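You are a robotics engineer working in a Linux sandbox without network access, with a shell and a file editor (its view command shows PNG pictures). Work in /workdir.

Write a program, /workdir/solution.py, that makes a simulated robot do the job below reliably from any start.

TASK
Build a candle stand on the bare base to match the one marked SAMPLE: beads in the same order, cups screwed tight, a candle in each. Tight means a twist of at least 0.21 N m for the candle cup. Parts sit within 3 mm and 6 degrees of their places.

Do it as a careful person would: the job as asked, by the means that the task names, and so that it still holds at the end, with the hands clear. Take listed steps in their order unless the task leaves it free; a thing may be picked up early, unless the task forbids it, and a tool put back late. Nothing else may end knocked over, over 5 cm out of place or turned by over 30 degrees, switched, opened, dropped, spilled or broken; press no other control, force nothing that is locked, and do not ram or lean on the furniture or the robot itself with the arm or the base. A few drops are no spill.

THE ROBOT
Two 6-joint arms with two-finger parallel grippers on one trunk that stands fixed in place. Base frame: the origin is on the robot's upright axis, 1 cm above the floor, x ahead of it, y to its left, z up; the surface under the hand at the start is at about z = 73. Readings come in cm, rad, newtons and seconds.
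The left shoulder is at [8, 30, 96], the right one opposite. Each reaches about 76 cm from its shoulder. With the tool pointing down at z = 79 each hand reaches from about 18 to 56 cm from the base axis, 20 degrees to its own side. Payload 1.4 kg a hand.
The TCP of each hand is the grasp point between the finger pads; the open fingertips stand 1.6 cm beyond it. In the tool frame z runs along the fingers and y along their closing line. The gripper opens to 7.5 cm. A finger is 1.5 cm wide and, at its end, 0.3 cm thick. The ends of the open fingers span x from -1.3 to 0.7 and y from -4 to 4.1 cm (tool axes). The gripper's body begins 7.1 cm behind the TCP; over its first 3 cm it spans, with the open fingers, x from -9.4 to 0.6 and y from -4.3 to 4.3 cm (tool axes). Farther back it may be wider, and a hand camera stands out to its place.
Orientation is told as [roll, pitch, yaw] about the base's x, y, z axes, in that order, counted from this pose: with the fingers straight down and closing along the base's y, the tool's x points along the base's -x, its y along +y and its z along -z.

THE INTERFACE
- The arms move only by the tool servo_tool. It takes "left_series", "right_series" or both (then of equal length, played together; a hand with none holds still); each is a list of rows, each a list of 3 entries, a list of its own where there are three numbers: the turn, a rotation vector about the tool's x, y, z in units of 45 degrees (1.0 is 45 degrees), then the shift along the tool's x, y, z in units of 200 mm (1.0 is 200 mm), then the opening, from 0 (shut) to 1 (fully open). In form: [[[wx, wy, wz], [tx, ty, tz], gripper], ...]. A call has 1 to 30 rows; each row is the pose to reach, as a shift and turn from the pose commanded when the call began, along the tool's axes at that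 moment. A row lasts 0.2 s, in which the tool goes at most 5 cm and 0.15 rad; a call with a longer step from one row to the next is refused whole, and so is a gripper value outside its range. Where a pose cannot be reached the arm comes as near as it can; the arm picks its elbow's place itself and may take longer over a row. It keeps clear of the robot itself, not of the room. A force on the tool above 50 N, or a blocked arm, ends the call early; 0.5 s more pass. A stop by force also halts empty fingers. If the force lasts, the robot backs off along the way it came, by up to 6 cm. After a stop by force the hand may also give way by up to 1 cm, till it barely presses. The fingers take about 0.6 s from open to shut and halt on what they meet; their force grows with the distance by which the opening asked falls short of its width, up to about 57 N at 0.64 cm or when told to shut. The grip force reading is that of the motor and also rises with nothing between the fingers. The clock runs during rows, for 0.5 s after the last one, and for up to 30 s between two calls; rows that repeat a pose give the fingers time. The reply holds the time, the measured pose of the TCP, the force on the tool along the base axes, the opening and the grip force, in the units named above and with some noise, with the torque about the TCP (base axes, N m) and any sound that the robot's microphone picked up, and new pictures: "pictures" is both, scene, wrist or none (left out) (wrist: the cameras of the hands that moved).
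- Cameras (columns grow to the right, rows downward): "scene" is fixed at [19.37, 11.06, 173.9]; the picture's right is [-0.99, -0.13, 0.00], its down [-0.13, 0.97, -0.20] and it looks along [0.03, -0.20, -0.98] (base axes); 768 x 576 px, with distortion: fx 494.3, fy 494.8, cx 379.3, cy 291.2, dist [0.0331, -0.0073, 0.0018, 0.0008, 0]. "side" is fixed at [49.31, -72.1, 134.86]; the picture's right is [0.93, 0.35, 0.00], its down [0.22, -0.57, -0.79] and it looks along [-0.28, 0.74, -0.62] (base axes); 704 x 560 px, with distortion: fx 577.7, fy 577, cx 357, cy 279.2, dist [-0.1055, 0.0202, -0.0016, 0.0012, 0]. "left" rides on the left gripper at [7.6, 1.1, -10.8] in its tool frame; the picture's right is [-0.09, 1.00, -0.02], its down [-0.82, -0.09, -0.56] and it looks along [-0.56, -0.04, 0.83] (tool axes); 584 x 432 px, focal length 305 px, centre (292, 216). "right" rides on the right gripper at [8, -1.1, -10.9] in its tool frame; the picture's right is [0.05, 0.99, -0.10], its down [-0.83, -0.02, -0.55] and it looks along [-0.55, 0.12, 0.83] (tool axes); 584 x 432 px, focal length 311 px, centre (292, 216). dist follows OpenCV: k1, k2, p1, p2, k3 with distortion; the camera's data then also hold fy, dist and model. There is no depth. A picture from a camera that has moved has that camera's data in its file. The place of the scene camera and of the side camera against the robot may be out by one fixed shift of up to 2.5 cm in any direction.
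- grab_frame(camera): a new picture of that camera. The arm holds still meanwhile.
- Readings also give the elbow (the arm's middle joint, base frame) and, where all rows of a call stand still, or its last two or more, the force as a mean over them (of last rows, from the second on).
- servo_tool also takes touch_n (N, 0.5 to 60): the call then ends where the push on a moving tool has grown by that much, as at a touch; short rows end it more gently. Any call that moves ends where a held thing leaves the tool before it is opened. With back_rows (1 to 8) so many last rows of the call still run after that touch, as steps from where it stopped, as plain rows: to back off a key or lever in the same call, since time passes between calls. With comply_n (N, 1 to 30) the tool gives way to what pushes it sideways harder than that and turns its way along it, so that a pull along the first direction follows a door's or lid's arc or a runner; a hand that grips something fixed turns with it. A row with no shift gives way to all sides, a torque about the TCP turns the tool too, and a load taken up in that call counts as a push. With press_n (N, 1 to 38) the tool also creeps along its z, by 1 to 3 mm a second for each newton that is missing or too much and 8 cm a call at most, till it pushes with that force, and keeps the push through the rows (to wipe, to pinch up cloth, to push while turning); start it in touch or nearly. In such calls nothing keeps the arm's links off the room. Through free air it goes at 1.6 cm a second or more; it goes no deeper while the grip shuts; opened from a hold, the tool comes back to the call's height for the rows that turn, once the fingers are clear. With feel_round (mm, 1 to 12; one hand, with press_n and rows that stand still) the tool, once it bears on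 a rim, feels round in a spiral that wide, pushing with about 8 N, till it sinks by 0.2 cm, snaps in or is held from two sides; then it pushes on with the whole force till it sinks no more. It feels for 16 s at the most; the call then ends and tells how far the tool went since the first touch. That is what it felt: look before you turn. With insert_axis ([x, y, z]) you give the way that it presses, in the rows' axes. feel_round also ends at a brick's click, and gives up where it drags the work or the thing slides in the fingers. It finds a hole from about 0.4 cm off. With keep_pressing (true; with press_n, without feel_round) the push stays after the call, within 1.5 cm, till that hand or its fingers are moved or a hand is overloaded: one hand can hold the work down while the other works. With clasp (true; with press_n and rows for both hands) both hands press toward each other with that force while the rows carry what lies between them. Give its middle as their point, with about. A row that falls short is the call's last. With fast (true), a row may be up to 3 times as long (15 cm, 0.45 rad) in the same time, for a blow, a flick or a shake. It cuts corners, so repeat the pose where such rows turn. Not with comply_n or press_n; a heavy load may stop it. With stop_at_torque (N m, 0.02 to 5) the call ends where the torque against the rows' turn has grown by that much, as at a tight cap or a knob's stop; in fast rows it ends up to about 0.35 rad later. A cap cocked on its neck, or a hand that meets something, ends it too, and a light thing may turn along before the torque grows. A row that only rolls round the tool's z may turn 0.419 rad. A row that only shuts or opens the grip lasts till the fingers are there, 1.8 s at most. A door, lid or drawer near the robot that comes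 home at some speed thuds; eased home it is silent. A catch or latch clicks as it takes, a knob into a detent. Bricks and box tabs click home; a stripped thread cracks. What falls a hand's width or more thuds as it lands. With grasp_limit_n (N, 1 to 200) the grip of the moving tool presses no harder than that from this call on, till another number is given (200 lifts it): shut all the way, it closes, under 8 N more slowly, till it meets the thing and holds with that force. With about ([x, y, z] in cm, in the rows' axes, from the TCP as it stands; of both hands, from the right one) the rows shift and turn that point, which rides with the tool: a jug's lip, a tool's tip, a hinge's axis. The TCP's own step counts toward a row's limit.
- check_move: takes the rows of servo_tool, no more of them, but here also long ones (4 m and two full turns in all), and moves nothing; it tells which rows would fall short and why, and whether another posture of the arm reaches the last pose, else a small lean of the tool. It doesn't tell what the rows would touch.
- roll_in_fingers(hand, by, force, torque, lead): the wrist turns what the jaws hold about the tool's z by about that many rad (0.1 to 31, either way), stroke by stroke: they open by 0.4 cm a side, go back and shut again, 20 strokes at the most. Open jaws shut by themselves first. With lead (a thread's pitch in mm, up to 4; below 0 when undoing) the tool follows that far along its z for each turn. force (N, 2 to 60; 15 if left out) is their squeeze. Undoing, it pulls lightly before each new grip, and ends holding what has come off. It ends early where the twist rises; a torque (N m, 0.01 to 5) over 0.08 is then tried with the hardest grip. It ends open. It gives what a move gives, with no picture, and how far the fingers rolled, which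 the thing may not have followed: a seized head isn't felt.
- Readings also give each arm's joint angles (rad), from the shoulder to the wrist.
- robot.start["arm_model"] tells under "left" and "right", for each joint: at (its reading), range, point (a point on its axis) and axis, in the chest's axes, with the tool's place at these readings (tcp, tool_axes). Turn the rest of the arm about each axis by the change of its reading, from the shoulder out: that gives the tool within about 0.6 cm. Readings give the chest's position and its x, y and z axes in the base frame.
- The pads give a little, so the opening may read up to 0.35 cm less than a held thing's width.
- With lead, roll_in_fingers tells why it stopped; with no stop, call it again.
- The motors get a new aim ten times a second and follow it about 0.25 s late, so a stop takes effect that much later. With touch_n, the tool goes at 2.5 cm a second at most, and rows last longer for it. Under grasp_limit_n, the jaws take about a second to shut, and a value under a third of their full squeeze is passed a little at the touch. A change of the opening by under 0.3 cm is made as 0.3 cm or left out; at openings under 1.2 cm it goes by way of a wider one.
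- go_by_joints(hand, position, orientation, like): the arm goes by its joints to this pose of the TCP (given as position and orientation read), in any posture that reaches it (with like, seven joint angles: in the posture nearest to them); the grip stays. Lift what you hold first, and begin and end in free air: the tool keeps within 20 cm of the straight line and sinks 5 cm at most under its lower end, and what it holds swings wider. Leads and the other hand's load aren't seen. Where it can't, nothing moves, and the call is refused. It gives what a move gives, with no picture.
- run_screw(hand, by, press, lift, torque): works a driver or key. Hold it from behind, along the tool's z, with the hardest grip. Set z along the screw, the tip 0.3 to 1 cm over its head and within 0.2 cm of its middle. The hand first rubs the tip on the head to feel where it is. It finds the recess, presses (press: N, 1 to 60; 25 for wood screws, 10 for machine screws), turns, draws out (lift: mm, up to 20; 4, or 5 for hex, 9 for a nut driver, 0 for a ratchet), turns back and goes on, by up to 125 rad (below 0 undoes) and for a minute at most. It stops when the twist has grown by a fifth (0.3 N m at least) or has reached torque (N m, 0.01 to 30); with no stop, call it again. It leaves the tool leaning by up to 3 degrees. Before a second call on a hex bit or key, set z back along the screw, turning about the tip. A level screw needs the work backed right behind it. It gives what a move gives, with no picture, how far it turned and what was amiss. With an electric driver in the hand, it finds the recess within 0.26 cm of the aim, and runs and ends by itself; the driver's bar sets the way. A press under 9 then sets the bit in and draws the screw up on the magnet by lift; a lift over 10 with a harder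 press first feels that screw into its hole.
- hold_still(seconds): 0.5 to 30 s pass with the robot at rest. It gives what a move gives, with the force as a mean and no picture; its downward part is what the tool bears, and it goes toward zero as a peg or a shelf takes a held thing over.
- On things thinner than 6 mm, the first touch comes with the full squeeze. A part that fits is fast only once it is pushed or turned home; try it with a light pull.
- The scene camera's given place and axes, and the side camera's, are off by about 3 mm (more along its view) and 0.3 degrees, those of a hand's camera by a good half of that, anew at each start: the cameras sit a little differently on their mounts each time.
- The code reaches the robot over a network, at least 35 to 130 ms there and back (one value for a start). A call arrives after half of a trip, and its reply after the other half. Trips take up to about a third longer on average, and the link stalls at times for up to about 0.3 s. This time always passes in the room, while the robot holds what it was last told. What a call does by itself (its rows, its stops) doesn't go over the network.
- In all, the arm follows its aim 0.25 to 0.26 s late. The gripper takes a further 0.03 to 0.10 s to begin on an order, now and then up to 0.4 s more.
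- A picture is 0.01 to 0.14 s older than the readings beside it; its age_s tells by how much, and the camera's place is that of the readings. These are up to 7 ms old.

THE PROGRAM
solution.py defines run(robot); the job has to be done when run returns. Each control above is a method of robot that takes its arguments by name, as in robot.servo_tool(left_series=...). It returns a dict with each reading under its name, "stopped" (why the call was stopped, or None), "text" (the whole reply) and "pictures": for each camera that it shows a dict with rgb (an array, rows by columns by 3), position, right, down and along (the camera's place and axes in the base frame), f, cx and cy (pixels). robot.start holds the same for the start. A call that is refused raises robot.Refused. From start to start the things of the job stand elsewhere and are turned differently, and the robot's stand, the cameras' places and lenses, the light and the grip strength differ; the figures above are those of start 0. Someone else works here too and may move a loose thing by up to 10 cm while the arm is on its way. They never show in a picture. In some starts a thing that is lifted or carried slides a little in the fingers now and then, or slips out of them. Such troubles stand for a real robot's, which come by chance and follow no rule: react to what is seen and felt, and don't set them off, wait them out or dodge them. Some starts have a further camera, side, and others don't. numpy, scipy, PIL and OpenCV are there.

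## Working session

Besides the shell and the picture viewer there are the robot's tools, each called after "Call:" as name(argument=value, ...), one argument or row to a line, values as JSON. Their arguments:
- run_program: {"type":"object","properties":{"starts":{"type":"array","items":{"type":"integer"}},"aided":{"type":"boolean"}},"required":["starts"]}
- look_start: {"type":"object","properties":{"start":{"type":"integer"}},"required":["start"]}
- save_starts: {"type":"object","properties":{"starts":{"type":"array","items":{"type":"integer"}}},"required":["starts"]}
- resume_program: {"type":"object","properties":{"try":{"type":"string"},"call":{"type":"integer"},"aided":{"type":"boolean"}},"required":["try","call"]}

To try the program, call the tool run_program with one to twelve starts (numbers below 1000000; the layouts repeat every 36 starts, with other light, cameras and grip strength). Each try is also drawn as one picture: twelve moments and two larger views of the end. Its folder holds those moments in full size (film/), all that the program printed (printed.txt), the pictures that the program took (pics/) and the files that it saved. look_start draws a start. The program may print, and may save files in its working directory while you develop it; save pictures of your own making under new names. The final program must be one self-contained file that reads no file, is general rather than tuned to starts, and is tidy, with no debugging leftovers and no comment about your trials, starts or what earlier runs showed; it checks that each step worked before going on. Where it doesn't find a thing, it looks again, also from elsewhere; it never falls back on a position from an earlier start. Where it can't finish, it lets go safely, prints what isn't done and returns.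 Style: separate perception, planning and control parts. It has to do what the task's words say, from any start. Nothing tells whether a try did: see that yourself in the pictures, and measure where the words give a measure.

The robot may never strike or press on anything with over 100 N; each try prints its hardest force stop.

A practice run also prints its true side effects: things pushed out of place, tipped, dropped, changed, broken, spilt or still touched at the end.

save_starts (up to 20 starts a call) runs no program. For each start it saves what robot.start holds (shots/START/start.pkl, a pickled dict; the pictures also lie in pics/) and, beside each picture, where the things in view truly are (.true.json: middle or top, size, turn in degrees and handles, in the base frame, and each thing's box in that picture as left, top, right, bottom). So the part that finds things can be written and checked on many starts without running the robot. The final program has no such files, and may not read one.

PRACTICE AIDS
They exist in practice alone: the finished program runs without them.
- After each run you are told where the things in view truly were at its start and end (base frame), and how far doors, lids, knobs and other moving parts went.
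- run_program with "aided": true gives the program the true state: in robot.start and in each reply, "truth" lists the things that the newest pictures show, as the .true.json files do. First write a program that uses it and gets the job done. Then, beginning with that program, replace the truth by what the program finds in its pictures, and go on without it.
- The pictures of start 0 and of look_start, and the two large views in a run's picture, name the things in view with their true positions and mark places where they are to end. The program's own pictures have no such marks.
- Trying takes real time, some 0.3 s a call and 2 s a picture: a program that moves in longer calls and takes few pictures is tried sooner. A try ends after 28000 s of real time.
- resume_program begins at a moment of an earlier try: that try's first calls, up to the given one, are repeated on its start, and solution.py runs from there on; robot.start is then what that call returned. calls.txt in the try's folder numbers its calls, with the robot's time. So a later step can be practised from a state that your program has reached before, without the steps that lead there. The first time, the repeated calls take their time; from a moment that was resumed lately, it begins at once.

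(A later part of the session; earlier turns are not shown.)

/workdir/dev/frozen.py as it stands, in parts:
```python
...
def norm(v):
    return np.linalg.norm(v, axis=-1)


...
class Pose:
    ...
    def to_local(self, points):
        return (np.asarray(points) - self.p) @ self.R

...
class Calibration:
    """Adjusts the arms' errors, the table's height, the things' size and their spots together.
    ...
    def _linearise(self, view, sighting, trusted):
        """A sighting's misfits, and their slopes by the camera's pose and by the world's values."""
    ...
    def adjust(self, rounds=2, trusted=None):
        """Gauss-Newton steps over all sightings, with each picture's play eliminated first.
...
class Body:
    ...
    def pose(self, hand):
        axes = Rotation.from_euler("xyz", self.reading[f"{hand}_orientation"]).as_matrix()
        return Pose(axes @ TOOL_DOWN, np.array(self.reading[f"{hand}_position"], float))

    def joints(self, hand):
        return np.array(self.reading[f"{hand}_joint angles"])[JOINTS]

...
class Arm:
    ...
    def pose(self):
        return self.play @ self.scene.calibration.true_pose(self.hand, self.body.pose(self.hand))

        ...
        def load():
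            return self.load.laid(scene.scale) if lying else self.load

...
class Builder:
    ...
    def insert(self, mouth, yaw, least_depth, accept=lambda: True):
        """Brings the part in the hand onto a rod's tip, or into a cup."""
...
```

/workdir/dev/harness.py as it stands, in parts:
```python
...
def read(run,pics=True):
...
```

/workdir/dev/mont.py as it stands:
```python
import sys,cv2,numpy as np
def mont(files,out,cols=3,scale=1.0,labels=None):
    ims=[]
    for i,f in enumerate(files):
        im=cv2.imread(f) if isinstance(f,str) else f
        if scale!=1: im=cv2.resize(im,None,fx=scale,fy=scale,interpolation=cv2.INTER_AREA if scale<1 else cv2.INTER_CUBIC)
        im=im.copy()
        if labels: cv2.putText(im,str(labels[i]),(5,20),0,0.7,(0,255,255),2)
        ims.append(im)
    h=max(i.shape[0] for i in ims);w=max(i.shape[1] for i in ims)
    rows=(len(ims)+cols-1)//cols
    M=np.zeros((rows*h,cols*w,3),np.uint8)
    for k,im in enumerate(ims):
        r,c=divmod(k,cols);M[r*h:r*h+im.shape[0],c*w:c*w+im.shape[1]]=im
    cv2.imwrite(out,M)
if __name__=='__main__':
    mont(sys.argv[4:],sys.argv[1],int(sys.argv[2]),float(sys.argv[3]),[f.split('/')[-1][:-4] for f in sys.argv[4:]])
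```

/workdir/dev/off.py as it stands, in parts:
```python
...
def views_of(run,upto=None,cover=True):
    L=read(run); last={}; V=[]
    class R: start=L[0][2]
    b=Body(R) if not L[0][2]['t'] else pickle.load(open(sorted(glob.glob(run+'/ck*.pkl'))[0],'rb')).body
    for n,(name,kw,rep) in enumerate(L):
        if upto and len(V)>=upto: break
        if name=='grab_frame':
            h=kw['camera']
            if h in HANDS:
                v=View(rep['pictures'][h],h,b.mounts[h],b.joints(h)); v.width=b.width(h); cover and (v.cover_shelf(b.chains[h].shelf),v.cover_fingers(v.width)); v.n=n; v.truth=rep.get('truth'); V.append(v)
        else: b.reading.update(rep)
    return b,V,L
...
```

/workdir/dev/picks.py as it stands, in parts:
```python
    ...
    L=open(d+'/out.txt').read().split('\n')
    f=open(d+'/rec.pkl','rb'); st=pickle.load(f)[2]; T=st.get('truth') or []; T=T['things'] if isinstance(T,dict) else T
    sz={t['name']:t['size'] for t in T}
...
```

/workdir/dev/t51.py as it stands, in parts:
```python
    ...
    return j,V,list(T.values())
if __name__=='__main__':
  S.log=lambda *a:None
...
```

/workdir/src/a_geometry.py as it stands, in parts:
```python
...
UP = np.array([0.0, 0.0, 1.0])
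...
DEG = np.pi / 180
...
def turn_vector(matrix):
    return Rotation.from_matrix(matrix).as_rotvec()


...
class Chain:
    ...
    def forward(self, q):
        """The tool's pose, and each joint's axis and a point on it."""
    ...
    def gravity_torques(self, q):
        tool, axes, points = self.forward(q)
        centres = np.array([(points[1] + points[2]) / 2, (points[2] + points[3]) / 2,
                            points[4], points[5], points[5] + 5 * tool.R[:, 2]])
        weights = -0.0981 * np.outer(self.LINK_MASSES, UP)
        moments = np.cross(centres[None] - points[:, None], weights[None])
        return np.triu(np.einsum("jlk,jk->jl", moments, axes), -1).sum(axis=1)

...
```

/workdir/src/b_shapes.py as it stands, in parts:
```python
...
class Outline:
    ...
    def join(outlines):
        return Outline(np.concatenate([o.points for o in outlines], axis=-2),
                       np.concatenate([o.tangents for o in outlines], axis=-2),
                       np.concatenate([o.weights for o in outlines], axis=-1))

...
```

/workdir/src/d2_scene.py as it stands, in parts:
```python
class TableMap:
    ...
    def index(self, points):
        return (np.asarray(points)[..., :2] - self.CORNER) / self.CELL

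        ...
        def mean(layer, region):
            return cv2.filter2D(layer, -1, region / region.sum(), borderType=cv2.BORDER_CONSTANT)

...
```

```bash
cd /workdir && cat > dev/t60.py <<'EOF'
import sys; sys.path.insert(0,'dev')
from off import *
for run,n in [a.split(':') for a in sys.argv[1:]]:
    j=pickle.load(open('runs/%s/ck%s.pkl'%(run,n),'rb')); sc=j.scene; c=sc.calibration
    print(run,n,'table',c.table,'scale',c.scale)
    for h in HANDS: print(h,np.round(c.errors[h]/c.ERROR_SPREADS,1))
    for k,(v,seen) in enumerate(c.sightings.items()):
        c.aim(v); o=[]
        for s in seen:
            m,_,_=c._linearise(v,s,True); name='B' if s.spot is sc.base else 'S' if s.spot is sc.sample else 'b' if len(m)>2 else 'p'
            o.append('%s%.1f'%(name,np.sqrt(np.mean(m**2)/np.mean(norm(s.normals)**2))))
        print(k,v.hand[0],np.round(c.play[v]/c.PLAY,1),' '.join(o))
EOF
python3 dev/t60.py 026_start23:66 026_start22:66 | cut -c1-200 | head -52
```

```text
026_start23 66 table 74.95572849129628 scale 0.9731344098970851
left [-0.3  0.4 -0.3  3.  -0.2  1.   0.   0.2 -1.3  1.3  0.3  0.   0.2 -0.2 -0.5  0.9 -0.8 -0.8 -0.4 -0.7  0.1  0.8  0.4 -0.9 -0.1 -0.  -0.2  2.  -0.1 -0.1]
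right [ 0.4 -0.2  0.   0.8  0.7  0.3  0.   0.3  0.1  0.3  0.1  0.  -0.2 -0.6 -0.2 -0.4  0.3 -0.  -0.1 -0.8  0.2 -0.8 -0.4  0.9  0.3  0.3  0.2 -0.2 -0.  -0.5]
0 l [ 0.7  0.2  0.5  0.5  0.1 -0.4] p0.2 p0.1 p0.1 p0.3 p0.7
1 l [ 0.4  0.1  0.4  0.6 -0.7  0.2] p0.1 p0.1 p0.1
2 l [-0.4 -0.1 -0.3 -0.6  0.1  0.3] p0.0 p0.0 p0.2 p0.0 p0.3
3 l [-0.6 -0.5 -0.5 -0.4  0.4  0.4] p0.1 p0.0 p0.1 p0.2 p0.2 p0.1 p0.2 B0.3
4 l [-0.7  0.5  1.2  1.6  0.2  0.4] p0.6 p0.2 p0.1 p0.1 p0.1 p0.6 p0.1 S0.6 B1.0
5 l [ 0.6  0.   0.4  0.7 -0.1 -0.4] p0.2 p0.0 p0.0 p0.1 p0.1 p0.8 p0.4 B0.5
6 l [ 0.9 -0.3 -0.2  0.1 -0.4 -0.5] p0.2 p0.2 p0.2 p0.0 p0.1 p0.1 p0.1 B0.6
7 l [-0.1  0.   0.  -0.1  0.5 -0.1] p0.7 p0.2 p0.1 p0.1 p0.1 p0.0 p0.1 p0.2 p1.2 S2.2 B0.6
8 l [ 0.9  0.4  0.2 -0.1 -0.6 -0.5] p0.3 p0.3 p0.0 p0.1 p0.1 S0.4 B0.5
9 l [ 1.1  0.4 -0.3 -1.   0.2 -1.2] p0.4 p0.3 p0.2 p0.2 p0.9 S0.5 B0.5
10 l [-0.1 -1.  -0.9 -0.8 -1.   1.8] p0.3 p0.4 p0.3 S0.6 B0.4
11 l [-1.4  0.5  1.   1.7  0.6 -0.2] p1.7 S0.9 B3.0
12 l [-0.3  0.5  0.6  0.6  0.8 -0.4] p0.1 S0.6
13 l [-0.4 -0.6 -1.4 -1.9 -0.2  0.4] p0.2 p0.0 p0.1 p0.0 p0.1 p0.2 B0.7
14 l [-0.6 -0.1 -0.7 -0.9  0.1  0.2] p0.1 p0.0 p0.0 p0.0 p0.2 S0.4 B0.5
15 r [ 0.  -0.1 -0.2 -0.1 -0.4  0.1] p0.2
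16 r [ 0.   0.   0.1  0.1  0.  -0. ] p0.0
17 r [-0.4 -0.2 -0.5 -0.6  0.   0.2] p0.3 p0.1 p0.2 p0.1 p0.2 B0.3
18 r [-0.7 -0.   0.   0.   0.   0.3] p0.1 p0.2 p0.2 p0.5 B0.2
19 r [ 0.6  0.2  0.3  0.3 -0.3 -0.3] p0.1 p0.1 B0.4
20 r [ 0.5  0.   0.1  0.1 -0.  -0.3] p0.0 p0.2 B0.5
21 r [-0.4 -0.1 -0.1 -0.   0.2  0.1] p0.1 p0.2 p0.1 p0.1 p0.1 p0.1 B0.5
22 r [ 0.5 -0.2  0.2  0.5 -0.1 -0. ] p0.2 p0.1 p0.1 p0.5 p0.4 p0.0 p0.2 S0.4 B0.3
23 r [-0.1 -0.  -0.1  0.   0.4 -0.2] p0.2 p0.1 p0.1 p0.2 p0.5 S0.4 B0.4
24 r [ 0.9  0.1 -0.2 -0.4 -0.4  0.2] p0.1 p0.1 p0.5 p0.1 p0.1 p0.6 S0.4 B0.4
25 r [-0.2  0.1  0.1  0.2  0.  -0.2] p0.3 p0.1 S0.4
26 r [ 0. -0. -0. -0. -0. -0.] p0.0
27 r [-0.1  0.2  0.2  0.2  0.3 -0.2] p0.2 p0.0 p0.0
28 r [-0.6  0.  -0.  -0.1  0.1  0.3] p0.2 p0.2 B0.5
026_start22 66 table 73.82899619869504 scale 1.028995703518428
left [-0.   0.  -0.1 -0.7 -1.  -0.2  0.   0.2 -0.1 -0.   0.1 -0.   0.3  0.1  0.2 -0.2  0.6  0.9  0.4 -0.8  0.  -0.1  0.  -0.3  0.   0.1 -0.1 -0.1 -0.   0. ]
right [-0.1  0.3 -0.  -0.3  0.7 -0.3  0.   0.3  0.1  0.3  0.   0.   0.1 -0.5 -0.1 -0.9  0.1 -0.1  0.4 -1.2 -0.   0.1 -0.   0.3  0.   0.1  0.3 -0.5 -0.  -0. ]
0 l [ 0.3 -0.   0.  -0.1  0.1 -0.3] p0.1 p0.2 p0.1 p0.2 p0.2 B1.1
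1 l [-0.4  0.1  0.2  0.2  0.   0.2] p0.3 p0.2 S0.3
2 l [-0.2 -0.  -0.1 -0.2  0.3  0. ] p0.1 p0.0 p0.1 p0.2 p0.1 p0.0 p0.1
3 l [-0.5 -0.4 -0.1  0.2 -0.1  0. ] p0.2 p0.1 p0.1 p0.1 p0.0 p0.0 p0.2 S3.3 B0.8
4 l [-0.2  0.3  0.4  0.5 -0.   0.3] p0.2 p0.1 p0.2 p0.1 p0.1 p0.0 S0.3 B0.4
5 l [ 1.  -0.1  0.   0.2 -0.8 -0.1] p0.4 p0.0 p0.1 p0.2 p0.1 p0.1 p0.1 B0.7
6 l [ 0.9  0.  -0.1 -0.2 -0.1 -0.4] p0.0 p0.0 p0.1 p0.1 p0.1 p0.2 p0.1 S0.4 B0.4
7 l [ 0.  -0.2 -0.2 -0.1 -0.2  0.2] p0.1 p0.1 p0.0 p0.2 p0.2 p0.2 S0.4 B0.4
8 l [ 0.3 -0.1 -0.   0.1  0.1 -0.2] p0.1 p0.1 p0.1 p0.4
9 l [-0.6  0.1  0.  -0.1  0.5 -0.3] p0.1 p0.2 p0.1 p0.7 S0.4
10 l [-0.   0.1  0.1  0.1  0.  -0. ] p0.0 p0.1
11 l [-0.5 -0.  -0.  -0.1  0.1  0.2] p0.1 p0.2 p0.1 S0.7 B0.3
12 l [-0.7  0.5 -0.  -0.4  0.   0.6] p0.3 p0.1 p0.1 p0.0 p0.1 p0.4 p0.1 p0.1 S0.4 B0.6
13 r [ 0.  -0.  -0.   0.  -0.1  0. ] p0.0
14 r [-0.5 -0.  -0.2 -0.3  0.3  0.4] p0.2 p0.3 p0.0 p0.1 p0.3 B0.5
15 r [-0.3  0.2  0.1  0.2  0.2  0.1] p0.1 p0.1 p0.0 p0.3 p1.1 B0.4
16 r [ 0.6 -0.1 -0.2 -0.1 -0.3 -0.3] p0.1 p0.1 p0.1 p1.3 B0.3
```

```bash
cd /workdir && sed -n '/^class Chain/,$p' src/a_geometry.py && cat > dev/t61.py <<'EOF'
import sys; sys.path.insert(0,'dev')
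from off import *
run=sys.argv[1]; hand=sys.argv[2]
for n in sys.argv[3:]:
    j=pickle.load(open('runs/%s/ck%s.pkl'%(run,n),'rb')); sc=j.scene; c=sc.calibration
    c.PLAY=np.ones(6)*1.5*DEG; c.adjust(8)
    print(run,n,'table',c.table,'scale',c.scale); R=[]
    for k,(v,seen) in enumerate(c.sightings.items()):
        if v.hand!=hand or (len(seen)<4 and not any(len(s.points)>2 for s in seen)): continue
        c.aim(v); ch=c.chains[hand]; _,axes,pts=ch.forward(v.joints)
        w=turn_vector(v.pose.R@(v.tool@v.mount).R.T)/DEG
        m=np.concatenate([c._linearise(v,s,True)[0]/norm(s.normals) for s in seen])
        R.append(np.r_[ch.gravity_torques(v.joints)[1:5],v.joints[1:4],w@axes[1],w@np.cross(axes[1],UP),w[2],(v.pose.p-(v.tool@v.mount).p)[2],np.median(abs(m)),len(seen)])
    R=np.array(R); print(R[np.argsort(R[:,2])])
EOF
python3 dev/t61.py 026_start23 left 66 217 293
```

```text
class Chain:
    """Kinematics of one arm: a swivel, three pitch joints, a side joint and a roll."""

    LINK_MASSES = (1.4, 1.0, 0.45, 0.4, 0.6)  # kg, rough: only used to shape the sag
    STIFFNESS = np.array([80.0, 80.0, 80.0, 10.0, 10.0, 10.0])  # N m for each radian off the command

    def __init__(self, model, chest):
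        self.at = np.array(model["at"])[JOINTS]
        self.limits = np.array(model["range"])[JOINTS]
        self.axes = unit(np.array(model["axis"])[JOINTS]) @ chest.R.T
        self.points = chest.to_world(np.array(model["point"])[JOINTS])
        axes = Rotation.from_matrix(np.array(model["tool_axes"]).T).as_matrix()
        self.tool = chest @ Pose(axes, np.array(model["tcp"]))
        self.shoulder = np.r_[self.points[0, :2], chest.p[2]]
        self.shelf = self.shoulder + [10.3, 0.0, -10.0]  # on the front edge of what the arms stand on
        self.outward = np.cross(self.axes[1], UP)
        wrist = self.points[5] + self.axes[5] * (self.axes[5] @ (self.points[4] - self.points[5]))
        self.wrist_in_tool = self.tool.to_local(wrist)
        corners = np.array([*self.points[1:4], wrist]) - self.shoulder
        flat = corners @ UP + 1j * (corners @ self.outward)  # the arm's plane as complex numbers
        self.root, self.links = flat[0], np.diff(flat)

    def forward(self, q):
        """The tool's pose, and each joint's axis and a point on it."""
        moved = Pose(np.eye(3), np.zeros(3))
        axes, points = np.empty((6, 3)), np.empty((6, 3))
        for k in range(6):
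            axes[k], points[k] = moved.R @ self.axes[k], moved.to_world(self.points[k])
            step = turn(self.axes[k] * (q[k] - self.at[k]))
            moved = moved @ Pose(step, self.points[k] - step @ self.points[k])
        return moved @ self.tool, axes, points

    def gravity_torques(self, q):
        tool, axes, points = self.forward(q)
        centres = np.array([(points[1] + points[2]) / 2, (points[2] + points[3]) / 2,
                            points[4], points[5], points[5] + 5 * tool.R[:, 2]])
        weights = -0.0981 * np.outer(self.LINK_MASSES, UP)
        moments = np.cross(centres[None] - points[:, None], weights[None])
        return np.triu(np.einsum("jlk,jk->jl", moments, axes), -1).sum(axis=1)

    def give(self, q):
        """How far the joints' commands must lead them for the tool to press straight down with 1 N."""
        tool, axes, points = self.forward(q)
        return np.sum(axes * np.cross(UP, tool.p - points), axis=1) / 100 / self.STIFFNESS

    def inverse(self, pose):
        """Joint angles for a pose with the elbow up, and the reach that is left over."""
        wrist = pose.to_world(self.wrist_in_tool) - self.shoulder
        outward = unit(wrist * [1, 1, 0])
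        last = pose.R[:, 2] @ UP + 1j * (pose.R[:, 2] @ outward)
        last *= abs(self.links[2]) / max(abs(last), 1e-9)
        span = wrist @ UP + 1j * (wrist @ outward) - last - self.root
        upper, fore = abs(self.links[0]), abs(self.links[1])
        cosine = (upper ** 2 + abs(span) ** 2 - fore ** 2) / (2 * upper * abs(span))
        first = upper * span / abs(span) * np.exp(-1j * np.arccos(np.clip(cosine, -1, 1)))
        pitches = np.angle(np.array([first, span - first, last]) / self.links)
        swivel = angle_about(self.axes[0], self.outward, outward)
        carried = turn(swivel * self.axes[0]) @ turn(pitches[2] * self.axes[1])
        rest = carried.T @ pose.R @ self.tool.R.T
        side = angle_about(self.axes[4], self.axes[5], rest @ self.axes[5])
        rest = turn(-side * self.axes[4]) @ rest
        roll = angle_about(self.axes[5], self.axes[4], rest @ self.axes[4])
        change = np.r_[swivel, np.diff(pitches, prepend=0.0), side, roll]
        middle = self.limits.mean(axis=1)
        return middle + wrap(self.at + change - middle), upper + fore - abs(span)

    def within_limits(self, q, margin):
        return np.clip(q, self.limits[:, 0] + margin, self.limits[:, 1] - margin)

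    def reaches(self, pose, slack=0.5, margin=0.04):
        q, left_over = self.inverse(pose)
        return bool(left_over > slack and np.all(q == self.within_limits(q, margin)))
026_start23 66 table 74.0507186905667 scale 0.9763196246825877
[[ 5.35  4.99  0.16  0.    0.04  1.78  1.32  5.4  -0.35  2.66  0.96  0.43  8.  ]
 [ 3.96  4.99  0.17 -0.   -0.13  1.95  1.33  5.38 -0.93  2.75 -0.51  0.09  5.  ]
 [ 6.    4.99  0.17  0.    0.12  1.7   1.33  5.81  0.02  3.05  0.99  0.39  9.  ]
 [ 7.08  5.    0.17  0.    0.26  1.53  1.35  5.54 -0.6   3.07  0.18  0.32  7.  ]
 [ 5.97  5.    0.17 -0.    0.12  1.7   1.33  5.53 -0.8   2.68  1.04  0.55  8.  ]
 [ 7.28  5.    0.18  0.    0.28  1.5   1.36  5.3  -0.02  3.03  0.36  0.21  8.  ]
 [ 3.03  5.01  0.18  0.   -0.24  2.04  1.35  5.24 -0.53  2.97  0.09  0.06  5.  ]
 [ 7.93  5.14  0.32  0.    0.35  1.4   1.3   5.53 -0.37  2.92  0.87  0.44 11.  ]
 [ 8.48  5.16  0.35 -0.    0.42  1.31  1.31  5.55 -1.19  2.94  0.74  0.62  7.  ]
 [ 8.65  5.27  0.46  0.    0.43  1.28  1.26  6.2  -0.45  2.69  0.69  0.25  7.  ]
 [10.11  5.33  0.59 -0.    0.62  1.    1.26  6.62 -1.18  2.91  0.74  0.34  2.  ]
 [ 9.09  5.48  0.68  0.    0.46  1.25  1.13  5.95 -0.86  2.39  0.43  0.31  7.  ]
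 [11.22  5.18  0.85  0.    0.83  0.52  1.37  7.87 -2.02  2.54  0.66  0.55  3.  ]
 [10.73  5.41  0.85 -0.02  0.71  0.76  1.25  6.54 -1.31  3.02 -0.21  0.3   5.  ]]
026_start23 217 table 73.89210047742978 scale 0.9803871553987602
[[ 5.35  4.99  0.16  0.    0.04  1.78  1.32  5.48 -0.32  2.75  0.96  0.4   8.  ]
 [ 3.96  4.99  0.17 -0.   -0.13  1.95  1.33  5.42 -0.85  2.84 -0.47  0.08  5.  ]
 [ 6.    4.99  0.17  0.    0.12  1.7   1.33  5.87  0.03  3.15  0.97  0.35  9.  ]
 [ 7.08  5.    0.17  0.    0.26  1.53  1.35  5.58 -0.56  3.13  0.18  0.3   7.  ]
 [ 5.97  5.    0.17 -0.    0.12  1.7   1.33  5.58 -0.75  2.75  1.05  0.51  8.  ]
 [ 7.28  5.    0.18  0.    0.28  1.5   1.36  5.35 -0.02  3.11  0.34  0.23  8.  ]
 [ 3.03  5.01  0.18  0.   -0.24  2.04  1.35  5.32 -0.55  3.06  0.1   0.07  5.  ]
 [ 7.93  5.14  0.32  0.    0.35  1.4   1.3   5.55 -0.36  2.98  0.85  0.42 11.  ]
 [11.68  5.11  0.32  0.    0.94  1.    1.12  6.41 -0.53  3.06  0.7   0.37  5.  ]
 [11.74  5.11  0.32  0.    0.95  0.99  1.12  6.5  -0.48  3.1   0.72  0.45  5.  ]
 [ 9.08  4.61  0.33 -0.01  0.58  1.71  0.76  5.82 -0.64  2.8   0.88  0.4   4.  ]
 [10.69  5.05  0.33  0.    0.76  1.25  1.03  5.99 -0.04  2.62  0.72  0.49  4.  ]
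 [10.74  5.14  0.33  0.01  0.76  1.13  1.16  6.02 -0.19  2.84  0.73  0.36  5.  ]
 [10.62  5.1   0.34  0.    0.74  1.23  1.06  5.92 -0.1   2.6   0.7   0.47  4.  ]
 [10.69  5.11  0.34  0.    0.75  1.21  1.07  6.   -0.08  2.63  0.72  0.51  4.  ]
 [10.66  5.11  0.34  0.    0.75  1.22  1.07  5.96 -0.05  2.62  0.72  0.48  4.  ]
 [11.71  5.16  0.35  0.    0.93  0.97  1.13  6.41 -0.51  3.21  0.71  0.43  5.  ]
 [10.67  5.1   0.35  0.    0.75  1.24  1.05  5.96 -0.06  2.64  0.77  0.45  4.  ]
 [11.77  5.07  0.35  0.    0.96  1.05  1.02  6.38 -0.47  2.93  0.74  0.48  4.  ]
 [ 8.48  5.16  0.35 -0.    0.42  1.31  1.31  5.57 -1.13  3.01  0.75  0.62  7.  ]
 [11.73  5.07  0.35  0.    0.96  1.07  1.01  6.48 -0.42  2.96  0.75  0.46  4.  ]
 [11.74  5.12  0.36  0.    0.95  1.03  1.05  6.43 -0.45  3.    0.74  0.44  5.  ]
 [11.71  5.12  0.36  0.    0.94  1.04  1.05  6.47 -0.47  2.98  0.78  0.41  5.  ]
 [11.76  5.12  0.36  0.    0.95  1.03  1.05  6.46 -0.45  2.99  0.75  0.39  5.  ]
 [ 8.65  5.27  0.46  0.    0.43  1.28  1.26  6.26 -0.48  2.74  0.68  0.27  7.  ]
 [10.11  5.33  0.59 -0.    0.62  1.    1.26  6.6  -1.13  2.94  0.71  0.34  2.  ]
 [ 9.09  5.48  0.68  0.    0.46  1.25  1.13  6.   -0.87  2.46  0.41  0.31  7.  ]
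 [11.22  5.18  0.85  0.    0.83  0.52  1.37  7.86 -2.02  2.63  0.61  0.54  3.  ]
 [10.73  5.41  0.85 -0.02  0.71  0.76  1.25  6.55 -1.36  3.06 -0.26  0.3   5.  ]]
026_start23 293 table 74.05800537330505 scale 0.9797446217063805
[[ 5.35  4.99  0.16  0.    0.04  1.78  1.32  5.44 -0.31  2.5   1.1   0.41  8.  ]
 [ 3.96  4.99  0.17 -0.   -0.13  1.95  1.33  5.22 -0.85  2.63 -0.3   0.07  5.  ]
 [ 6.    4.99  0.17  0.    0.12  1.7   1.33  5.85  0.06  2.89  1.12  0.36  9.  ]
 [ 7.08  5.    0.17  0.    0.26  1.53  1.35  5.52 -0.55  2.9   0.32  0.31  7.  ]
 [ 5.97  5.    0.17 -0.    0.12  1.7   1.33  5.54 -0.76  2.51  1.19  0.55  8.  ]
 [ 7.28  5.    0.18  0.    0.28  1.5   1.36  5.32 -0.01  2.86  0.5   0.2   8.  ]
 [ 3.03  5.01  0.18  0.   -0.24  2.04  1.35  5.24 -0.55  2.78  0.23  0.07  5.  ]
 [ 7.93  5.14  0.32  0.    0.35  1.4   1.3   5.55 -0.36  2.74  1.01  0.44 11.  ]
 [ 6.    4.25  0.33  0.    0.22  2.21  0.62  6.17 -0.18  3.05  1.02  0.33  4.  ]
 [10.6   5.14  0.35  0.    0.73  1.19  1.11  6.11 -0.24  2.51  0.81  0.42  5.  ]
 [10.69  5.15  0.35  0.    0.75  1.16  1.13  6.21 -0.25  2.66  0.83  0.4   5.  ]
 [ 8.48  5.16  0.35 -0.    0.42  1.31  1.31  5.52 -1.15  2.76  0.89  0.62  7.  ]
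 [10.65  5.07  0.35 -0.    0.75  1.27  1.01  6.08 -0.23  2.38  0.9   0.4   4.  ]
 [10.64  5.11  0.35  0.    0.74  1.23  1.06  6.07 -0.11  2.42  0.85  0.48  4.  ]
 [10.6   5.17  0.36  0.    0.73  1.16  1.15  6.08 -0.21  2.71  0.87  0.38  5.  ]
 [10.63  5.13  0.36 -0.    0.74  1.22  1.07  6.15 -0.2   2.42  0.87  0.4   5.  ]
 [10.37  5.12  0.38  0.    0.7   1.3   1.02  6.12 -0.17  2.42  0.86  0.36  4.  ]
 [10.39  5.12  0.38 -0.    0.7   1.29  1.02  6.15 -0.22  2.39  0.85  0.39  5.  ]
 [10.41  5.08  0.38 -0.    0.71  1.33  0.98  6.1  -0.21  2.37  0.84  0.34  4.  ]
 [12.64  5.23  0.41 -0.    1.14  0.65  1.21  8.22 -0.1   3.1  -0.56  1.78  3.  ]
 [ 8.65  5.27  0.46  0.    0.43  1.28  1.26  6.24 -0.42  2.51  0.83  0.25  7.  ]
 [10.11  5.33  0.59 -0.    0.62  1.    1.26  6.54 -1.16  2.74  0.83  0.34  2.  ]
 [ 9.09  5.48  0.68  0.    0.46  1.25  1.13  5.99 -0.84  2.21  0.57  0.3   7.  ]
 [11.22  5.18  0.85  0.    0.83  0.52  1.37  7.79 -1.99  2.37  0.75  0.53  3.  ]
 [10.73  5.41  0.85 -0.02  0.71  0.76  1.25  6.52 -1.29  2.83 -0.09  0.3   5.  ]]
```

```bash
cd /workdir && cat > dev/t62.py <<'EOF'
import sys,copy; sys.path.insert(0,'dev')
from off import *
class C2(Calibration):
    def basis(s,chain,q): return np.array([f(q,chain) for f,_ in s.extra]).reshape(-1,6)
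    def _arm(s,hand,told,q,play):
        e=s.errors[hand]; s.errors[hand]=e[:30]
        r=Calibration._arm(s,hand,told,q,play+(e[30:].reshape(-1,6)*s.basis(s.chains[hand],q)).sum(0)); s.errors[hand]=e; return r
    def aim(s,view):
        J=Calibration.aim(s,view); return np.hstack([J]+[J[:,:6]*b for b in s.basis(s.chains[view.hand],view.joints)])
    def adjust(self,rounds=2):
        SP=np.r_[(self.ERROR_SPREADS,*[np.array(sp,float)*np.ones(6)*DEG+1e-7 for _,sp in self.extra])]; N=len(SP)
        for h in HANDS: self.errors[h]=np.r_[self.errors[h],np.zeros(N-len(self.errors[h]))]
        spots = list(dict.fromkeys(s.spot for seen in self.sightings.values() for s in seen))
        column = {spot: 2*N+2 + 3 * k for k, spot in enumerate(spots)}
        spreads = np.r_[SP,SP, 3.0, 0.04, [10.0] * 3 * len(spots)]
        for count in range(rounds):
            values = np.r_[self.errors["left"], self.errors["right"], 0.0, self.scale - 1, [0.0] * 3 * len(spots)]
            normal, pull, eliminated = np.diag(spreads ** -2.0), values / spreads ** 2, []; cost=np.sum((values/spreads)**2)
            for view, seen in self.sightings.items():
                by_errors, blocks = self.aim(view), []
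                for sighting in seen:
                    misfit, camera, world = self._linearise(view, sighting, False)
                    k=np.sum(norm(sighting.normals)**2); cost+=-k*np.log(1-np.sum(misfit**2)/k)
                    rows = np.zeros((len(misfit), len(spreads)))
                    rows[:, N * HANDS.index(view.hand) + np.arange(N)] = camera @ by_errors
                    rows[:, np.r_[2*N, 2*N+1, column[sighting.spot] + np.arange(3)]] = world
                    blocks.append((misfit, rows, camera @ by_errors[:, :6]))
                misfit, rows, by_play = (np.concatenate(block) for block in zip(*blocks))
                cost+=np.sum((self.play.get(view,0)/self.PLAY)**2)+np.linalg.slogdet((by_play*self.PLAY).T@(by_play*self.PLAY)+np.eye(6))[1]
                misfit = misfit - by_play @ self.play.get(view, np.zeros(6))
                absorb = np.linalg.solve(by_play.T @ by_play + np.diag(self.PLAY ** -2), by_play.T)
                kept = rows - by_play @ (absorb @ rows)
                normal, pull = normal + kept.T @ rows, pull + kept.T @ misfit
                eliminated.append((view, absorb @ misfit, absorb @ rows))
            step = -np.linalg.solve(normal, pull)
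            for k, hand in enumerate(HANDS): self.errors[hand] += step[N * k:N * k + N]
            self.table, self.scale = self.table + step[2*N], self.scale + step[2*N+1]
            for spot, k in column.items(): spot.xy, spot.yaw = spot.xy + step[k:k + 2], spot.yaw + step[k + 2]
            for view, offset, slopes in eliminated: self.play[view] = -offset - slopes @ step
        return cost+np.linalg.slogdet(normal*np.outer(spreads,spreads))[1]
MID=np.array([0,.5,1.3,1.1,1.57,0])
def F(k,sp): return [(lambda q,c:np.sin(k*q),sp),(lambda q,c:np.cos(k*q),sp)]
M={'none':[], 'quad':[(lambda q,c:(q-MID)**2,[.5,1,1,1,.5,.1])],'f1':F(1,1),'f2':F(2,.4),'f3':F(3,.25),'f5':F(5,.15),'f8':F(8,.1)}
if __name__=='__main__':
  for d in sorted(glob.glob('runs/'+sys.argv[1])):
    cks=sorted(int(f.split('ck')[-1][:-4]) for f in glob.glob(d+'/ck*.pkl')); n=min(cks,key=lambda n:abs(n-int(sys.argv[2])))
    T=pickle.load(open(d+'/rec.pkl','rb'))[2]['truth']; T=T['things'] if isinstance(T,dict) else T
    ts=[t['size'][0]/23 for t in T if 'bare' in t['name']][0]; o=[]
    for name,ex in M.items():
        c=pickle.load(open('%s/ck%s.pkl'%(d,n),'rb')).scene.calibration; c.__class__=C2; c.extra=ex; e=c.adjust(6)
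        if name=='none': e0=e
        o.append('%s %.0f %+.1f'%(name,e-e0,100*(c.scale-ts)))
    print(d[-7:],n,' | '.join(o),flush=True)
EOF
time python3 dev/t62.py '026*' 300
```

```text
start15 303 none 0 +0.2 | quad 8 +0.1 | f1 20 +0.1 | f2 18 +0.2 | f3 17 +0.2 | f5 17 +0.3 | f8 11 +0.2
start16 308 none 0 -0.8 | quad 11 -0.8 | f1 23 -0.8 | f2 20 -0.8 | f3 18 -0.8 | f5 23 -0.8 | f8 17 -0.7
start18 308 none 0 -0.3 | quad 13 -0.3 | f1 26 -0.3 | f2 25 -0.3 | f3 24 -0.2 | f5 25 -0.2 | f8 21 -0.3
start19 300 none 0 -0.2 | quad 14 -0.2 | f1 25 -0.2 | f2 23 -0.2 | f3 22 -0.2 | f5 22 -0.2 | f8 18 -0.2
start20 305 none 0 -0.5 | quad 7 -0.4 | f1 21 -0.4 | f2 17 -0.3 | f3 16 -0.3 | f5 18 -0.4 | f8 16 -0.5
start22 275 none 0 -0.5 | quad 12 -0.5 | f1 26 -0.4 | f2 25 -0.4 | f3 24 -0.4 | f5 24 -0.4 | f8 18 -0.4
start23 294 none 0 +2.0 | quad -71 +1.6 | f1 -54 +1.7 | f2 -71 +1.7 | f3 -82 +1.7 | f5 -60 +1.8 | f8 -6 +1.9
start24 300 none 0 +0.2 | quad 15 +0.2 | f1 27 +0.2 | f2 26 +0.2 | f3 27 +0.2 | f5 27 +0.2 | f8 20 +0.2
start25 294 none 0 -0.4 | quad 13 -0.4 | f1 25 -0.4 | f2 24 -0.4 | f3 25 -0.4 | f5 24 -0.3 | f8 20 -0.4
start26 290 none 0 -0.3 | quad 8 -0.3 | f1 20 -0.3 | f2 18 -0.3 | f3 16 -0.2 | f5 18 -0.2 | f8 10 -0.3
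start27 301 none 0 -0.3 | quad 13 -0.3 | f1 26 -0.3 | f2 24 -0.3 | f3 22 -0.3 | f5 21 -0.3 | f8 17 -0.3
start28 301 none 0 +0.1 | quad 16 +0.0 | f1 29 +0.1 | f2 28 +0.1 | f3 29 +0.1 | f5 29 +0.1 | f8 20 +0.0
real	0m31.502s
user	1m2.071s
sys	0m0.323s
```

```bash
cd /workdir && python3 dev/t61.py 026_start22 left 66 | head -14; cat > dev/t63.py <<'EOF'
import sys; sys.path.insert(0,'dev')
from t62 import *
d='runs/026_start23'
def get(n=294,ex=[]):
    c=pickle.load(open('%s/ck%s.pkl'%(d,n),'rb')).scene.calibration; c.__class__=C2; c.extra=ex; return c
c=get(); e0=c.adjust(6); v=list(c.sightings)[0]; print(v.__dict__.keys(),v.focal)
for f in (.98,.99,1.01,1.02):
    c=get()
    for v in c.sightings:
        if v.hand=='left': v.focal*=f
    print('focal',f,c.adjust(6)-e0,c.scale,c.table)
for name,ex in {'tanh':[(lambda q,c:np.tanh(c.gravity_torques(q)/.3),1)],'t2':[(lambda q,c:(c.gravity_torques(q)-[0,8,5,.4,0,0])**2,[0,.05,1,3,3,3])],
   'q1':[(lambda q,c:(q-MID)**2,[0,3,0,0,0,0])],'q2':[(lambda q,c:(q-MID)**2,[0,0,3,0,0,0])],'q3':[(lambda q,c:(q-MID)**2,[0,0,0,3,0,0])],'q0':[(lambda q,c:(q-MID)**2,[3,0,0,0,0,0])],
   'q5':[(lambda q,c:(q-MID)**2,[0,0,0,0,0,3])],'x':[(lambda q,c:(q-MID)[[1]*6],2)],'y':[(lambda q,c:(q-MID)[[2]*6],2)],'z':[(lambda q,c:(q-MID)[[5]*6],2)]}.items():
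    c=get(ex=ex); print(name,c.adjust(8)-e0,c.scale,c.table,c.errors['left'][30:]/DEG)
for k in (1.5,2,3):
    c=get(); c.PLAY=c.PLAY*k; print('play',k,c.adjust(8)-e0,c.scale,c.table)
c=get(); c.ERROR_SPREADS=c.ERROR_SPREADS*3; print('spread',c.adjust(8)-e0,c.scale,c.table)
L=read(d); print(L[0][2]['arm_model']['left']); print(read('runs/026_start22')[0][2]['arm_model']['left'])
EOF
python3 dev/t63.py
```

```text
026_start22 66 table 74.10522963159455 scale 1.0248220626526126
[[ 5.35  4.99  0.16 -0.    0.04  1.78  1.32 -2.42 -1.46 -0.81 -0.37  0.32  8.  ]
 [ 3.96  4.99  0.16 -0.   -0.13  1.95  1.33 -2.83 -2.84 -0.82 -0.58  0.38  6.  ]
 [ 5.99  5.    0.17  0.    0.12  1.7   1.33 -1.89 -1.15 -0.59 -0.33  0.21  8.  ]
 [ 7.26  5.    0.17  0.    0.28  1.5   1.36 -2.32 -1.78 -0.66  0.27  0.32  9.  ]
 [ 3.05  5.    0.17  0.   -0.24  2.04  1.35 -2.8  -1.73 -0.65  0.49  0.02  7.  ]
 [ 5.92  5.    0.17 -0.    0.11  1.7   1.32 -2.66 -2.01 -0.87 -0.33  0.26  9.  ]
 [ 7.07  5.    0.18  0.    0.26  1.54  1.34 -2.57 -1.8  -0.5  -0.33  0.3  10.  ]
 [ 7.9   5.13  0.31  0.    0.35  1.4   1.31 -2.35 -1.55 -0.8  -0.17  0.24  8.  ]
 [ 6.96  5.14  0.32  0.    0.23  1.56  1.27 -2.36 -2.42 -0.63 -0.14  0.23  3.  ]
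 [ 8.49  5.17  0.36 -0.    0.42  1.31  1.3  -2.54 -2.06 -0.72 -0.31  0.27  5.  ]
 [ 8.61  5.27  0.47  0.    0.42  1.29  1.25 -1.97 -1.14 -1.29 -0.25  0.12  4.  ]
 [10.06  5.35  0.6  -0.    0.62  1.01  1.25 -2.42 -2.05 -1.26 -0.22  0.35  1.  ]
 [ 9.06  5.49  0.68  0.    0.45  1.25  1.12 -2.23 -1.05 -1.19 -0.1   0.27  5.  ]
dict_keys(['hand', 'mount', 'joints', 'focal', 'middle', 'pose', 'tool', 'true_tool']) 288.3
focal 0.98 31.423976763746168 0.9943701752985705 73.1278947555203
focal 0.99 4.316574716861396 0.9937699903273478 73.18455104344918
focal 1.01 16.316521669216854 0.9932426706584706 73.23285653978506
focal 1.02 50.86990007837767 0.9930802030674444 73.24561560777315
tanh 0.4333501611251904 0.9933716328623908 73.21961517996867 [ 0.    1.54 -0.07 -0.05  0.54  0.  ]
t2 -19.690274459685952 0.9937046911272757 73.31532518054794 [ 0.    0.04 -0.07  0.1  -0.03  0.  ]
q1 -49.034212075093365 0.9928465013444426 73.43169142064993 [ 0.    2.29  0.    0.   -0.    0.  ]
q2 -62.22287478411067 0.9892666658466668 73.72653618831528 [ 0.    0.    1.52 -0.   -0.    0.  ]
q3 1.434410247752112 0.9933718954677594 73.18630445369601 [ 0.   0.   0.   0.8 -0.   0. ]
q0 9.479394793349456 0.9937111815535424 73.18643952494216 [ 0.06  0.    0.    0.   -0.    0.  ]
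q5 8.350344499771836 0.9927932987219431 73.21388039787197 [ 0.    0.    0.    0.   -0.    0.19]
x -59.595326675696015 1.0021303980286154 72.8470337450099 [-0.04  2.8  -4.7   3.91  0.11 -0.22]
y -29.726340949527184 0.9972671016084649 73.36693931447901 [-0.12 -1.79  2.83 -3.13 -0.03 -0.22]
z 29.53443249612974 0.9925701927244313 73.41953992926634 [-0.04 -0.71  0.9  -0.59 -0.44 -0.25]
play 1.5 -15.267455521644706 0.98975573818802 73.56010088546324
play 2 -1.0469984360661329 0.9874725690888738 73.76081001118838
play 3 48.9047430453802 0.9851943504885342 73.9336284697215
spread 15.24762861953559 0.9992276252622049 72.11826390789864
{'at': [0.47735, 0.16441, 0.0, 1.55038, 1.41215, 1.56015, 0.47665], 'range': [[-2.58309, 3.01942], [-1.53589, 2.05949], [0.0, 0.0], [0.03491, 3.05433], [-1.53589, 1.53589], [0.03491, 3.10669], [-2.05949, 2.05949]], 'point': [[6.0, 30.0, -4.09], [7.78, 29.08, 0.0], [7.78, 29.08, 0.0], [11.61, 27.09, 26.04], [33.91, 15.56, 28.47], [37.52, 13.7, 21.13], [34.04, 15.45, 17.54]], 'axis': [[0.0, 0.0, -1.0], [0.4594, 0.8882, 0.0], [0.0, 0.0, 0.0], [0.4594, 0.8882, 0.0], [0.4594, 0.8882, 0.0], [0.8881, -0.4594, 0.0148], [-0.0083, 0.0162, 0.9998]], 'slides': [False, False, False, False, False, False, False], 'tcp': [29.75, 15.25, 4.41], 'tool_axes': [[-1.0, 0.0007, -0.0083], [0.0008, 0.9999, -0.0162], [0.0083, -0.0162, -0.9998]]}
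{'at': [0.11502, 0.01309, 0.0, 1.72281, 1.40866, 1.56591, 0.11327], 'range': [[-2.58309, 3.01942], [-1.53589, 2.05949], [0.0, 0.0], [0.03491, 3.05433], [-1.53589, 1.53589], [0.03491, 3.10669], [-2.05949, 2.05949]], 'point': [[6.0, 30.0, -4.09], [7.99, 29.77, 0.0], [7.99, 29.77, 0.0], [8.33, 29.73, 26.4], [33.32, 26.84, 28.29], [37.22, 26.39, 20.88], [33.28, 26.83, 17.36]], 'axis': [[0.0, 0.0, -1.0], [0.1148, 0.9934, 0.0], [0.0, 0.0, 0.0], [0.1148, 0.9934, 0.0], [0.1148, 0.9934, 0.0], [0.9934, -0.1148, -0.003], [0.0035, 0.0046, 1.0]], 'slides': [False, False, False, False, False, False, False], 'tcp': [28.84, 26.78, 4.28], 'tool_axes': [[-1.0, 0.0017, 0.0035], [0.0017, 1.0, -0.0046], [-0.0035, -0.0046, -1.0]]}
```

```bash
cd /workdir && sed -n '/^class Match/,$p' src/c_pictures.py; grep -h "width" runs/026_start{15,16,22,23,27}/out.txt | awk '{printf "%s ", $2} END {print ""}'
```

```text
class Match:
    """How an outline came to lie on a picture's edges."""
    change: np.ndarray  # the fitted parameters
    score: float  # 0 to 1, over what is in view
    seen: float  # share of the outline that is in view
    pixels: np.ndarray  # the edge found for each outline point
    normals: np.ndarray
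    weights: np.ndarray


def match_outline(view, outline_at, spreads, reach=0.0):
    """Fits the parameters of outline_at, each expected within its spread, to the picture."""
    spreads = np.asarray(spreads, float)
    change = np.zeros(len(spreads))
    shift = view.best_shift(outline_at(change), reach) if reach else np.zeros(2)
    for width in (1.6, 1.1, 0.8):
        outline = outline_at(change)
        pixels, normals, weights = view.trace(outline)
        slopes = np.stack([np.sum((view.project(outline_at(change + nudge).points) - pixels) * normals, 1)
                           for nudge in np.diag(0.01 * spreads)], axis=1) / 0.01
        offsets, quality = view.edges_near(pixels + shift, normals)
        expected = normals @ shift
        offsets, shift = offsets + expected[:, None], np.zeros(2)
        for _ in range(4):
            votes = quality * np.exp(-0.5 * ((offsets - expected[:, None]) / width) ** 2)
            support = votes.sum(axis=1)
            found = (votes * offsets).sum(axis=1) / (support + 1e-9)
            trust = 20 * weights * support / (support + 0.15) / width ** 2
            step = np.linalg.solve(slopes.T @ (trust[:, None] * slopes) + np.eye(len(spreads)),
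                                   slopes.T @ (trust * found) - change / spreads)
            expected = slopes @ step
        change = change + step * spreads
    support = weights * np.minimum(support, 1)
    return Match(change, support.sum() / (weights.sum() + 1e-9), weights.sum() / (outline.weights.sum() + 1e-9),
                 pixels + found[:, None] * normals, normals, support)


def outline_of(shape, pose, scale, view, count=24):
    return shape.outline(pose.to_local(view.pose.p) / scale, count).placed(pose, scale)


def match_standing(view, shape, foot, scale, reach=0.3):
    """Fits an upright shape whose foot is within reach (cm) of that point. Returns foot and match.

    The foot keeps its height, or, where the view is too flat for that, its distance.
    """
    sight = unit(view.pose.p - foot)
    aside = heading(bearing(sight) + np.pi / 2)
    plane = np.array([aside, np.cross(aside, UP if sight[2] > 0.55 else sight)])

    def outline_at(change):
        return outline_of(shape, Pose(np.eye(3), foot + change @ plane), scale, view)

    match = match_outline(view, outline_at, [reach + 0.3] * 2, reach * view.focal / norm(foot - view.pose.p))
    return foot + match.change @ plane, match


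def match_held(view, shape, pose, scale, freely):
    """Fits a shape that had this pose in the tool frame. Returns its pose there now, and the match.

    It may have slid downward; freely, also across the pads and round their closing line.
    """
    down = view.true_tool.R.T @ -UP
    axes = np.array([unit(down * [1, 0, 1]), unit(np.cross([0, 1, 0], down)), [0, 1, 0]])
    pivot = pose.to_world(pose.to_local([0, 0, 0.7]) * UP)

    def pose_at(change):
        tilt = turn([0, change[3], 0])
        return Pose(tilt, pivot - tilt @ pivot + change[:3] @ axes) @ pose

    def outline_at(change, count=64):
        return outline_of(shape, view.true_tool @ pose_at(change), scale, view, count)

    wide = (np.linspace(-0.6, 0.6, 21), np.linspace(-0.12, 0.12, 5), np.linspace(-0.7, 0.7, 15))
    across, between, tilts = wide if freely else ([0.0], [0.0], [0.0])
    shifts = np.array(list(itertools.product(np.arange(-0.8, 1.3, 0.08), across, between)))
    rates = [view.rate_shifts(outline_at(np.r_[0, 0, 0, tilt], 32), shifts @ axes @ view.true_tool.R.T)
             * (1 - 0.08 * norm(shifts) - 0.1 * abs(tilt)) for tilt in tilts]
    k, n = np.unravel_index(np.argmax(rates), np.shape(rates))
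    rough = np.r_[shifts[n], tilts[k]]
    match = match_outline(view, lambda change: outline_at(rough + change),
                          [0.3, 0.3, 0.1, 0.08] if freely else [0.3, 0.002, 0.002, 0.001])
    return pose_at(rough + match.change), match


def spot_standing(view, shape, level, scale, least=0.33):
    """Feet of everything in the picture that looks like this shape standing on that level."""
    rows, columns = view.clear.shape
    coarse, fine = (columns // 24, rows // 24), (columns * 2 // 3, rows * 2 // 3)

    def grid(size):
        axes = [(np.arange(n) + 0.5) * full / n - 0.5 for n, full in zip(size, (columns, rows))]
        return np.stack(np.meshgrid(*axes), axis=-1).astype(np.float32)

    top = scale * shape.height
    feet = view.on_level(grid(coarse), level + top) - top * UP
    outline = shape.outline((view.pose.p - feet) / scale, 16)
    pixels, normals, _ = view.trace(Outline(feet[:, :, None] + scale * outline.points,
                                            outline.tangents, outline.weights))
    doubled = 2 * bearing(normals)
    share = outline.weights / outline.weights.sum(axis=-1, keepdims=True)
    template = np.concatenate([pixels - grid(coarse)[:, :, None],
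                               heading(doubled)[..., :2] * share[..., None]], axis=-1).astype(np.float32)
    edges, anchors, score = cv2.GaussianBlur(view.edge_field(), (0, 0), 0.7), grid(fine), 0
    for k in range(template.shape[2]):
        layer = cv2.resize(template[:, :, k], fine)
        met = cv2.remap(edges, anchors + layer[..., :2], None, cv2.INTER_LINEAR)
        score = score + met[..., 0] * layer[..., 2] + met[..., 1] * layer[..., 3]
    peaks = (score > least) & (score == ndimage.maximum_filter(score, 11))
    feet = view.on_level(anchors[peaks][np.argsort(-score[peaks])], level + top) - top * UP
    return feet[unit(view.pose.p - feet)[:, 2] > 0.45][:16]
0.51 2.71 2.76 2.69 2.76 2.74 2.74 2.78 2.71 2.74 2.71 2.71 3.75 3.73 3.75 2.85 2.85 2.85 2.83 2.83 0.47 2.54 2.54 2.57 2.57 2.57 2.54 2.54 2.57 2.57 2.54 2.57 2.57 2.57 3.43 3.47 3.47 3.51 3.51 3.51 3.51 3.51 3.43 2.65 2.65 2.65 2.77 2.74 2.74 2.77 2.74 2.77 2.77 2.81 2.81 3.80 3.70 3.80 3.80 2.87 2.84 2.87 2.87 0.49 2.54 2.59 2.59 2.59 2.59 2.59 2.59 2.62 2.51 2.57 2.57 2.59 2.59 2.59 2.56 2.59 2.57 3.53 3.47 3.49 3.49 2.66 2.68 2.66 2.68 2.68 
```

```bash
cd /workdir && cat > dev/t64.py <<'EOF'
import sys; sys.path.insert(0,'dev')
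from off import *
def looks(run):
    f=open(run+'/views.pkl','rb'); out=[]
    while True:
        try: out.append(pickle.load(f))
        except Exception: return out
if __name__=='__main__':
  L=read('runs/026_start23')
  for d in looks('runs/026_start23'):
    if 296<d['n']<313:
        p=[p for p in d['parts'] if p.kind=='metal']; T=d['true_tool']
        print(d['n'],T.p,'lean %.1f'%(np.arccos(-T.R[2,2])/DEG),d['table'],[ (q.spot.xy,T.to_local(np.r_[q.spot.xy,d['table']])) for q in p],d['load'] and d['load'].pose.p)
  for n in range(295,320):
    r=L[n][2]
    if 'right_position' in r: print(n,r['right_position'],r['right_orientation'],r['right_force'],r['right_joint angles'])
EOF
python3 dev/t64.py
```

```text
297 [ 64.89 -10.18  81.45] lean 36.1 73.43070423072696 [(array([65.47, -9.74]), array([4.16, 0.26, 6.88]))] None
301 [65.02 -9.67 75.67] lean 35.4 73.38163835064897 [(array([65.48, -9.75]), array([ 0.99, -0.23,  2.11]))] None
305 [65.17 -9.75 75.65] lean 35.7 73.26002564848778 [(array([65.54, -9.75]), array([ 1.11, -0.12,  2.15]))] None
309 [65.38 -9.79 75.62] lean 35.8 73.23235073018833 [(array([65.55, -9.75]), array([ 1.25, -0.02,  2.04]))] None
312 [66.78 -9.59 75.54] lean 39.5 73.23235073018833 [] [ 2.12 -0.01  0.91]
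295 [28.78, -42.07, 98.03] [0.017, -0.015, -0.513] [1.9, -0.5, 1.3] [-0.501, 0.096, 0.0, 1.719, 1.309, 1.553, 0.012]
296 [66.17, -9.18, 82.1] [0.017, -0.674, 0.34] [-4.2, -1.7, -0.2] [0.328, 1.232, 0.0, 0.621, 0.613, 1.546, -0.01]
298 [66.33, -8.75, 76.51] [0.019, -0.653, 0.342] [-4.2, -0.8, 5.7] [0.333, 1.361, 0.0, 0.578, 0.55, 1.546, -0.007]
299 [66.34, -8.74, 76.47] [0.019, -0.66, 0.334] [10.7, 4.4, 3.6] [0.333, 1.349, 0.0, 0.606, 0.527, 1.55, 0.0]
300 [66.33, -8.77, 76.4] [0.019, -0.66, 0.338] [-2.4, -0.9, 7.2] [0.333, 1.349, 0.0, 0.611, 0.522, 1.548, -0.005]
302 [66.43, -8.78, 76.38] [0.019, -0.668, 0.342] [9.5, 4.0, 7.2] [0.332, 1.344, 0.0, 0.625, 0.506, 1.545, -0.007]
303 [66.53, -8.82, 76.38] [0.024, -0.663, 0.33] [-10.4, -2.5, 8.2] [0.33, 1.361, 0.0, 0.588, 0.529, 1.546, 0.002]
304 [66.51, -8.82, 76.28] [0.021, -0.665, 0.33] [2.0, 1.0, 10.0] [0.332, 1.354, 0.0, 0.604, 0.517, 1.55, 0.0]
306 [66.65, -8.85, 76.32] [0.021, -0.665, 0.335] [-3.5, 0.9, 10.9] [0.33, 1.367, 0.0, 0.581, 0.529, 1.546, -0.003]
307 [66.56, -8.87, 76.23] [0.021, -0.669, 0.337] [-5.1, -0.4, 10.9] [0.33, 1.358, 0.0, 0.604, 0.513, 1.545, -0.005]
308 [66.7, -8.84, 76.26] [0.019, -0.667, 0.339] [-12.8, -2.3, 13.4] [0.328, 1.372, 0.0, 0.571, 0.532, 1.545, -0.007]
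310 [68.0, -8.69, 76.31] [0.019, -0.729, 0.344] [-12.5, -4.1, 10.2] [0.325, 1.377, 0.0, 0.59, 0.445, 1.539, -0.016]
311 [68.11, -8.62, 76.3] [0.018, -0.734, 0.345] [-5.7, -1.5, 8.5] [0.325, 1.381, 0.0, 0.588, 0.438, 1.539, -0.016]
313 [38.54, 17.91, 78.56] [0.044, -0.759, 0.719] [-0.1, -0.3, 3.3] [1.002, 0.923, 0.0, 1.422, 0.049, 1.723, 0.206]
315 [38.32, 18.19, 78.36] [0.17, -1.075, 0.325] [-2.1, -4.6, 10.0] [1.094, 0.918, 0.0, 1.691, -0.475, 2.073, 0.387]
316 [37.51, 17.97, 78.16] [0.108, -1.03, 0.382] [-3.0, -3.7, 10.6] [1.103, 0.904, 0.0, 1.676, -0.387, 2.073, 0.398]
317 [37.6, 18.15, 77.99] [0.122, -1.039, 0.375] [-2.1, -2.4, 9.1] [1.103, 0.915, 0.0, 1.676, -0.41, 2.07, 0.394]
318 [37.35, 17.97, 77.24] [0.115, -1.023, 0.391] [-1.1, -1.2, 9.0] [1.101, 0.925, 0.0, 1.681, -0.408, 2.056, 0.394]
319 [36.5, 16.66, 77.37] [0.035, -0.948, 0.464] [-0.6, -2.0, 0.1] [1.1, 0.88, 0.0, 1.688, -0.284, 2.042, 0.4]
```

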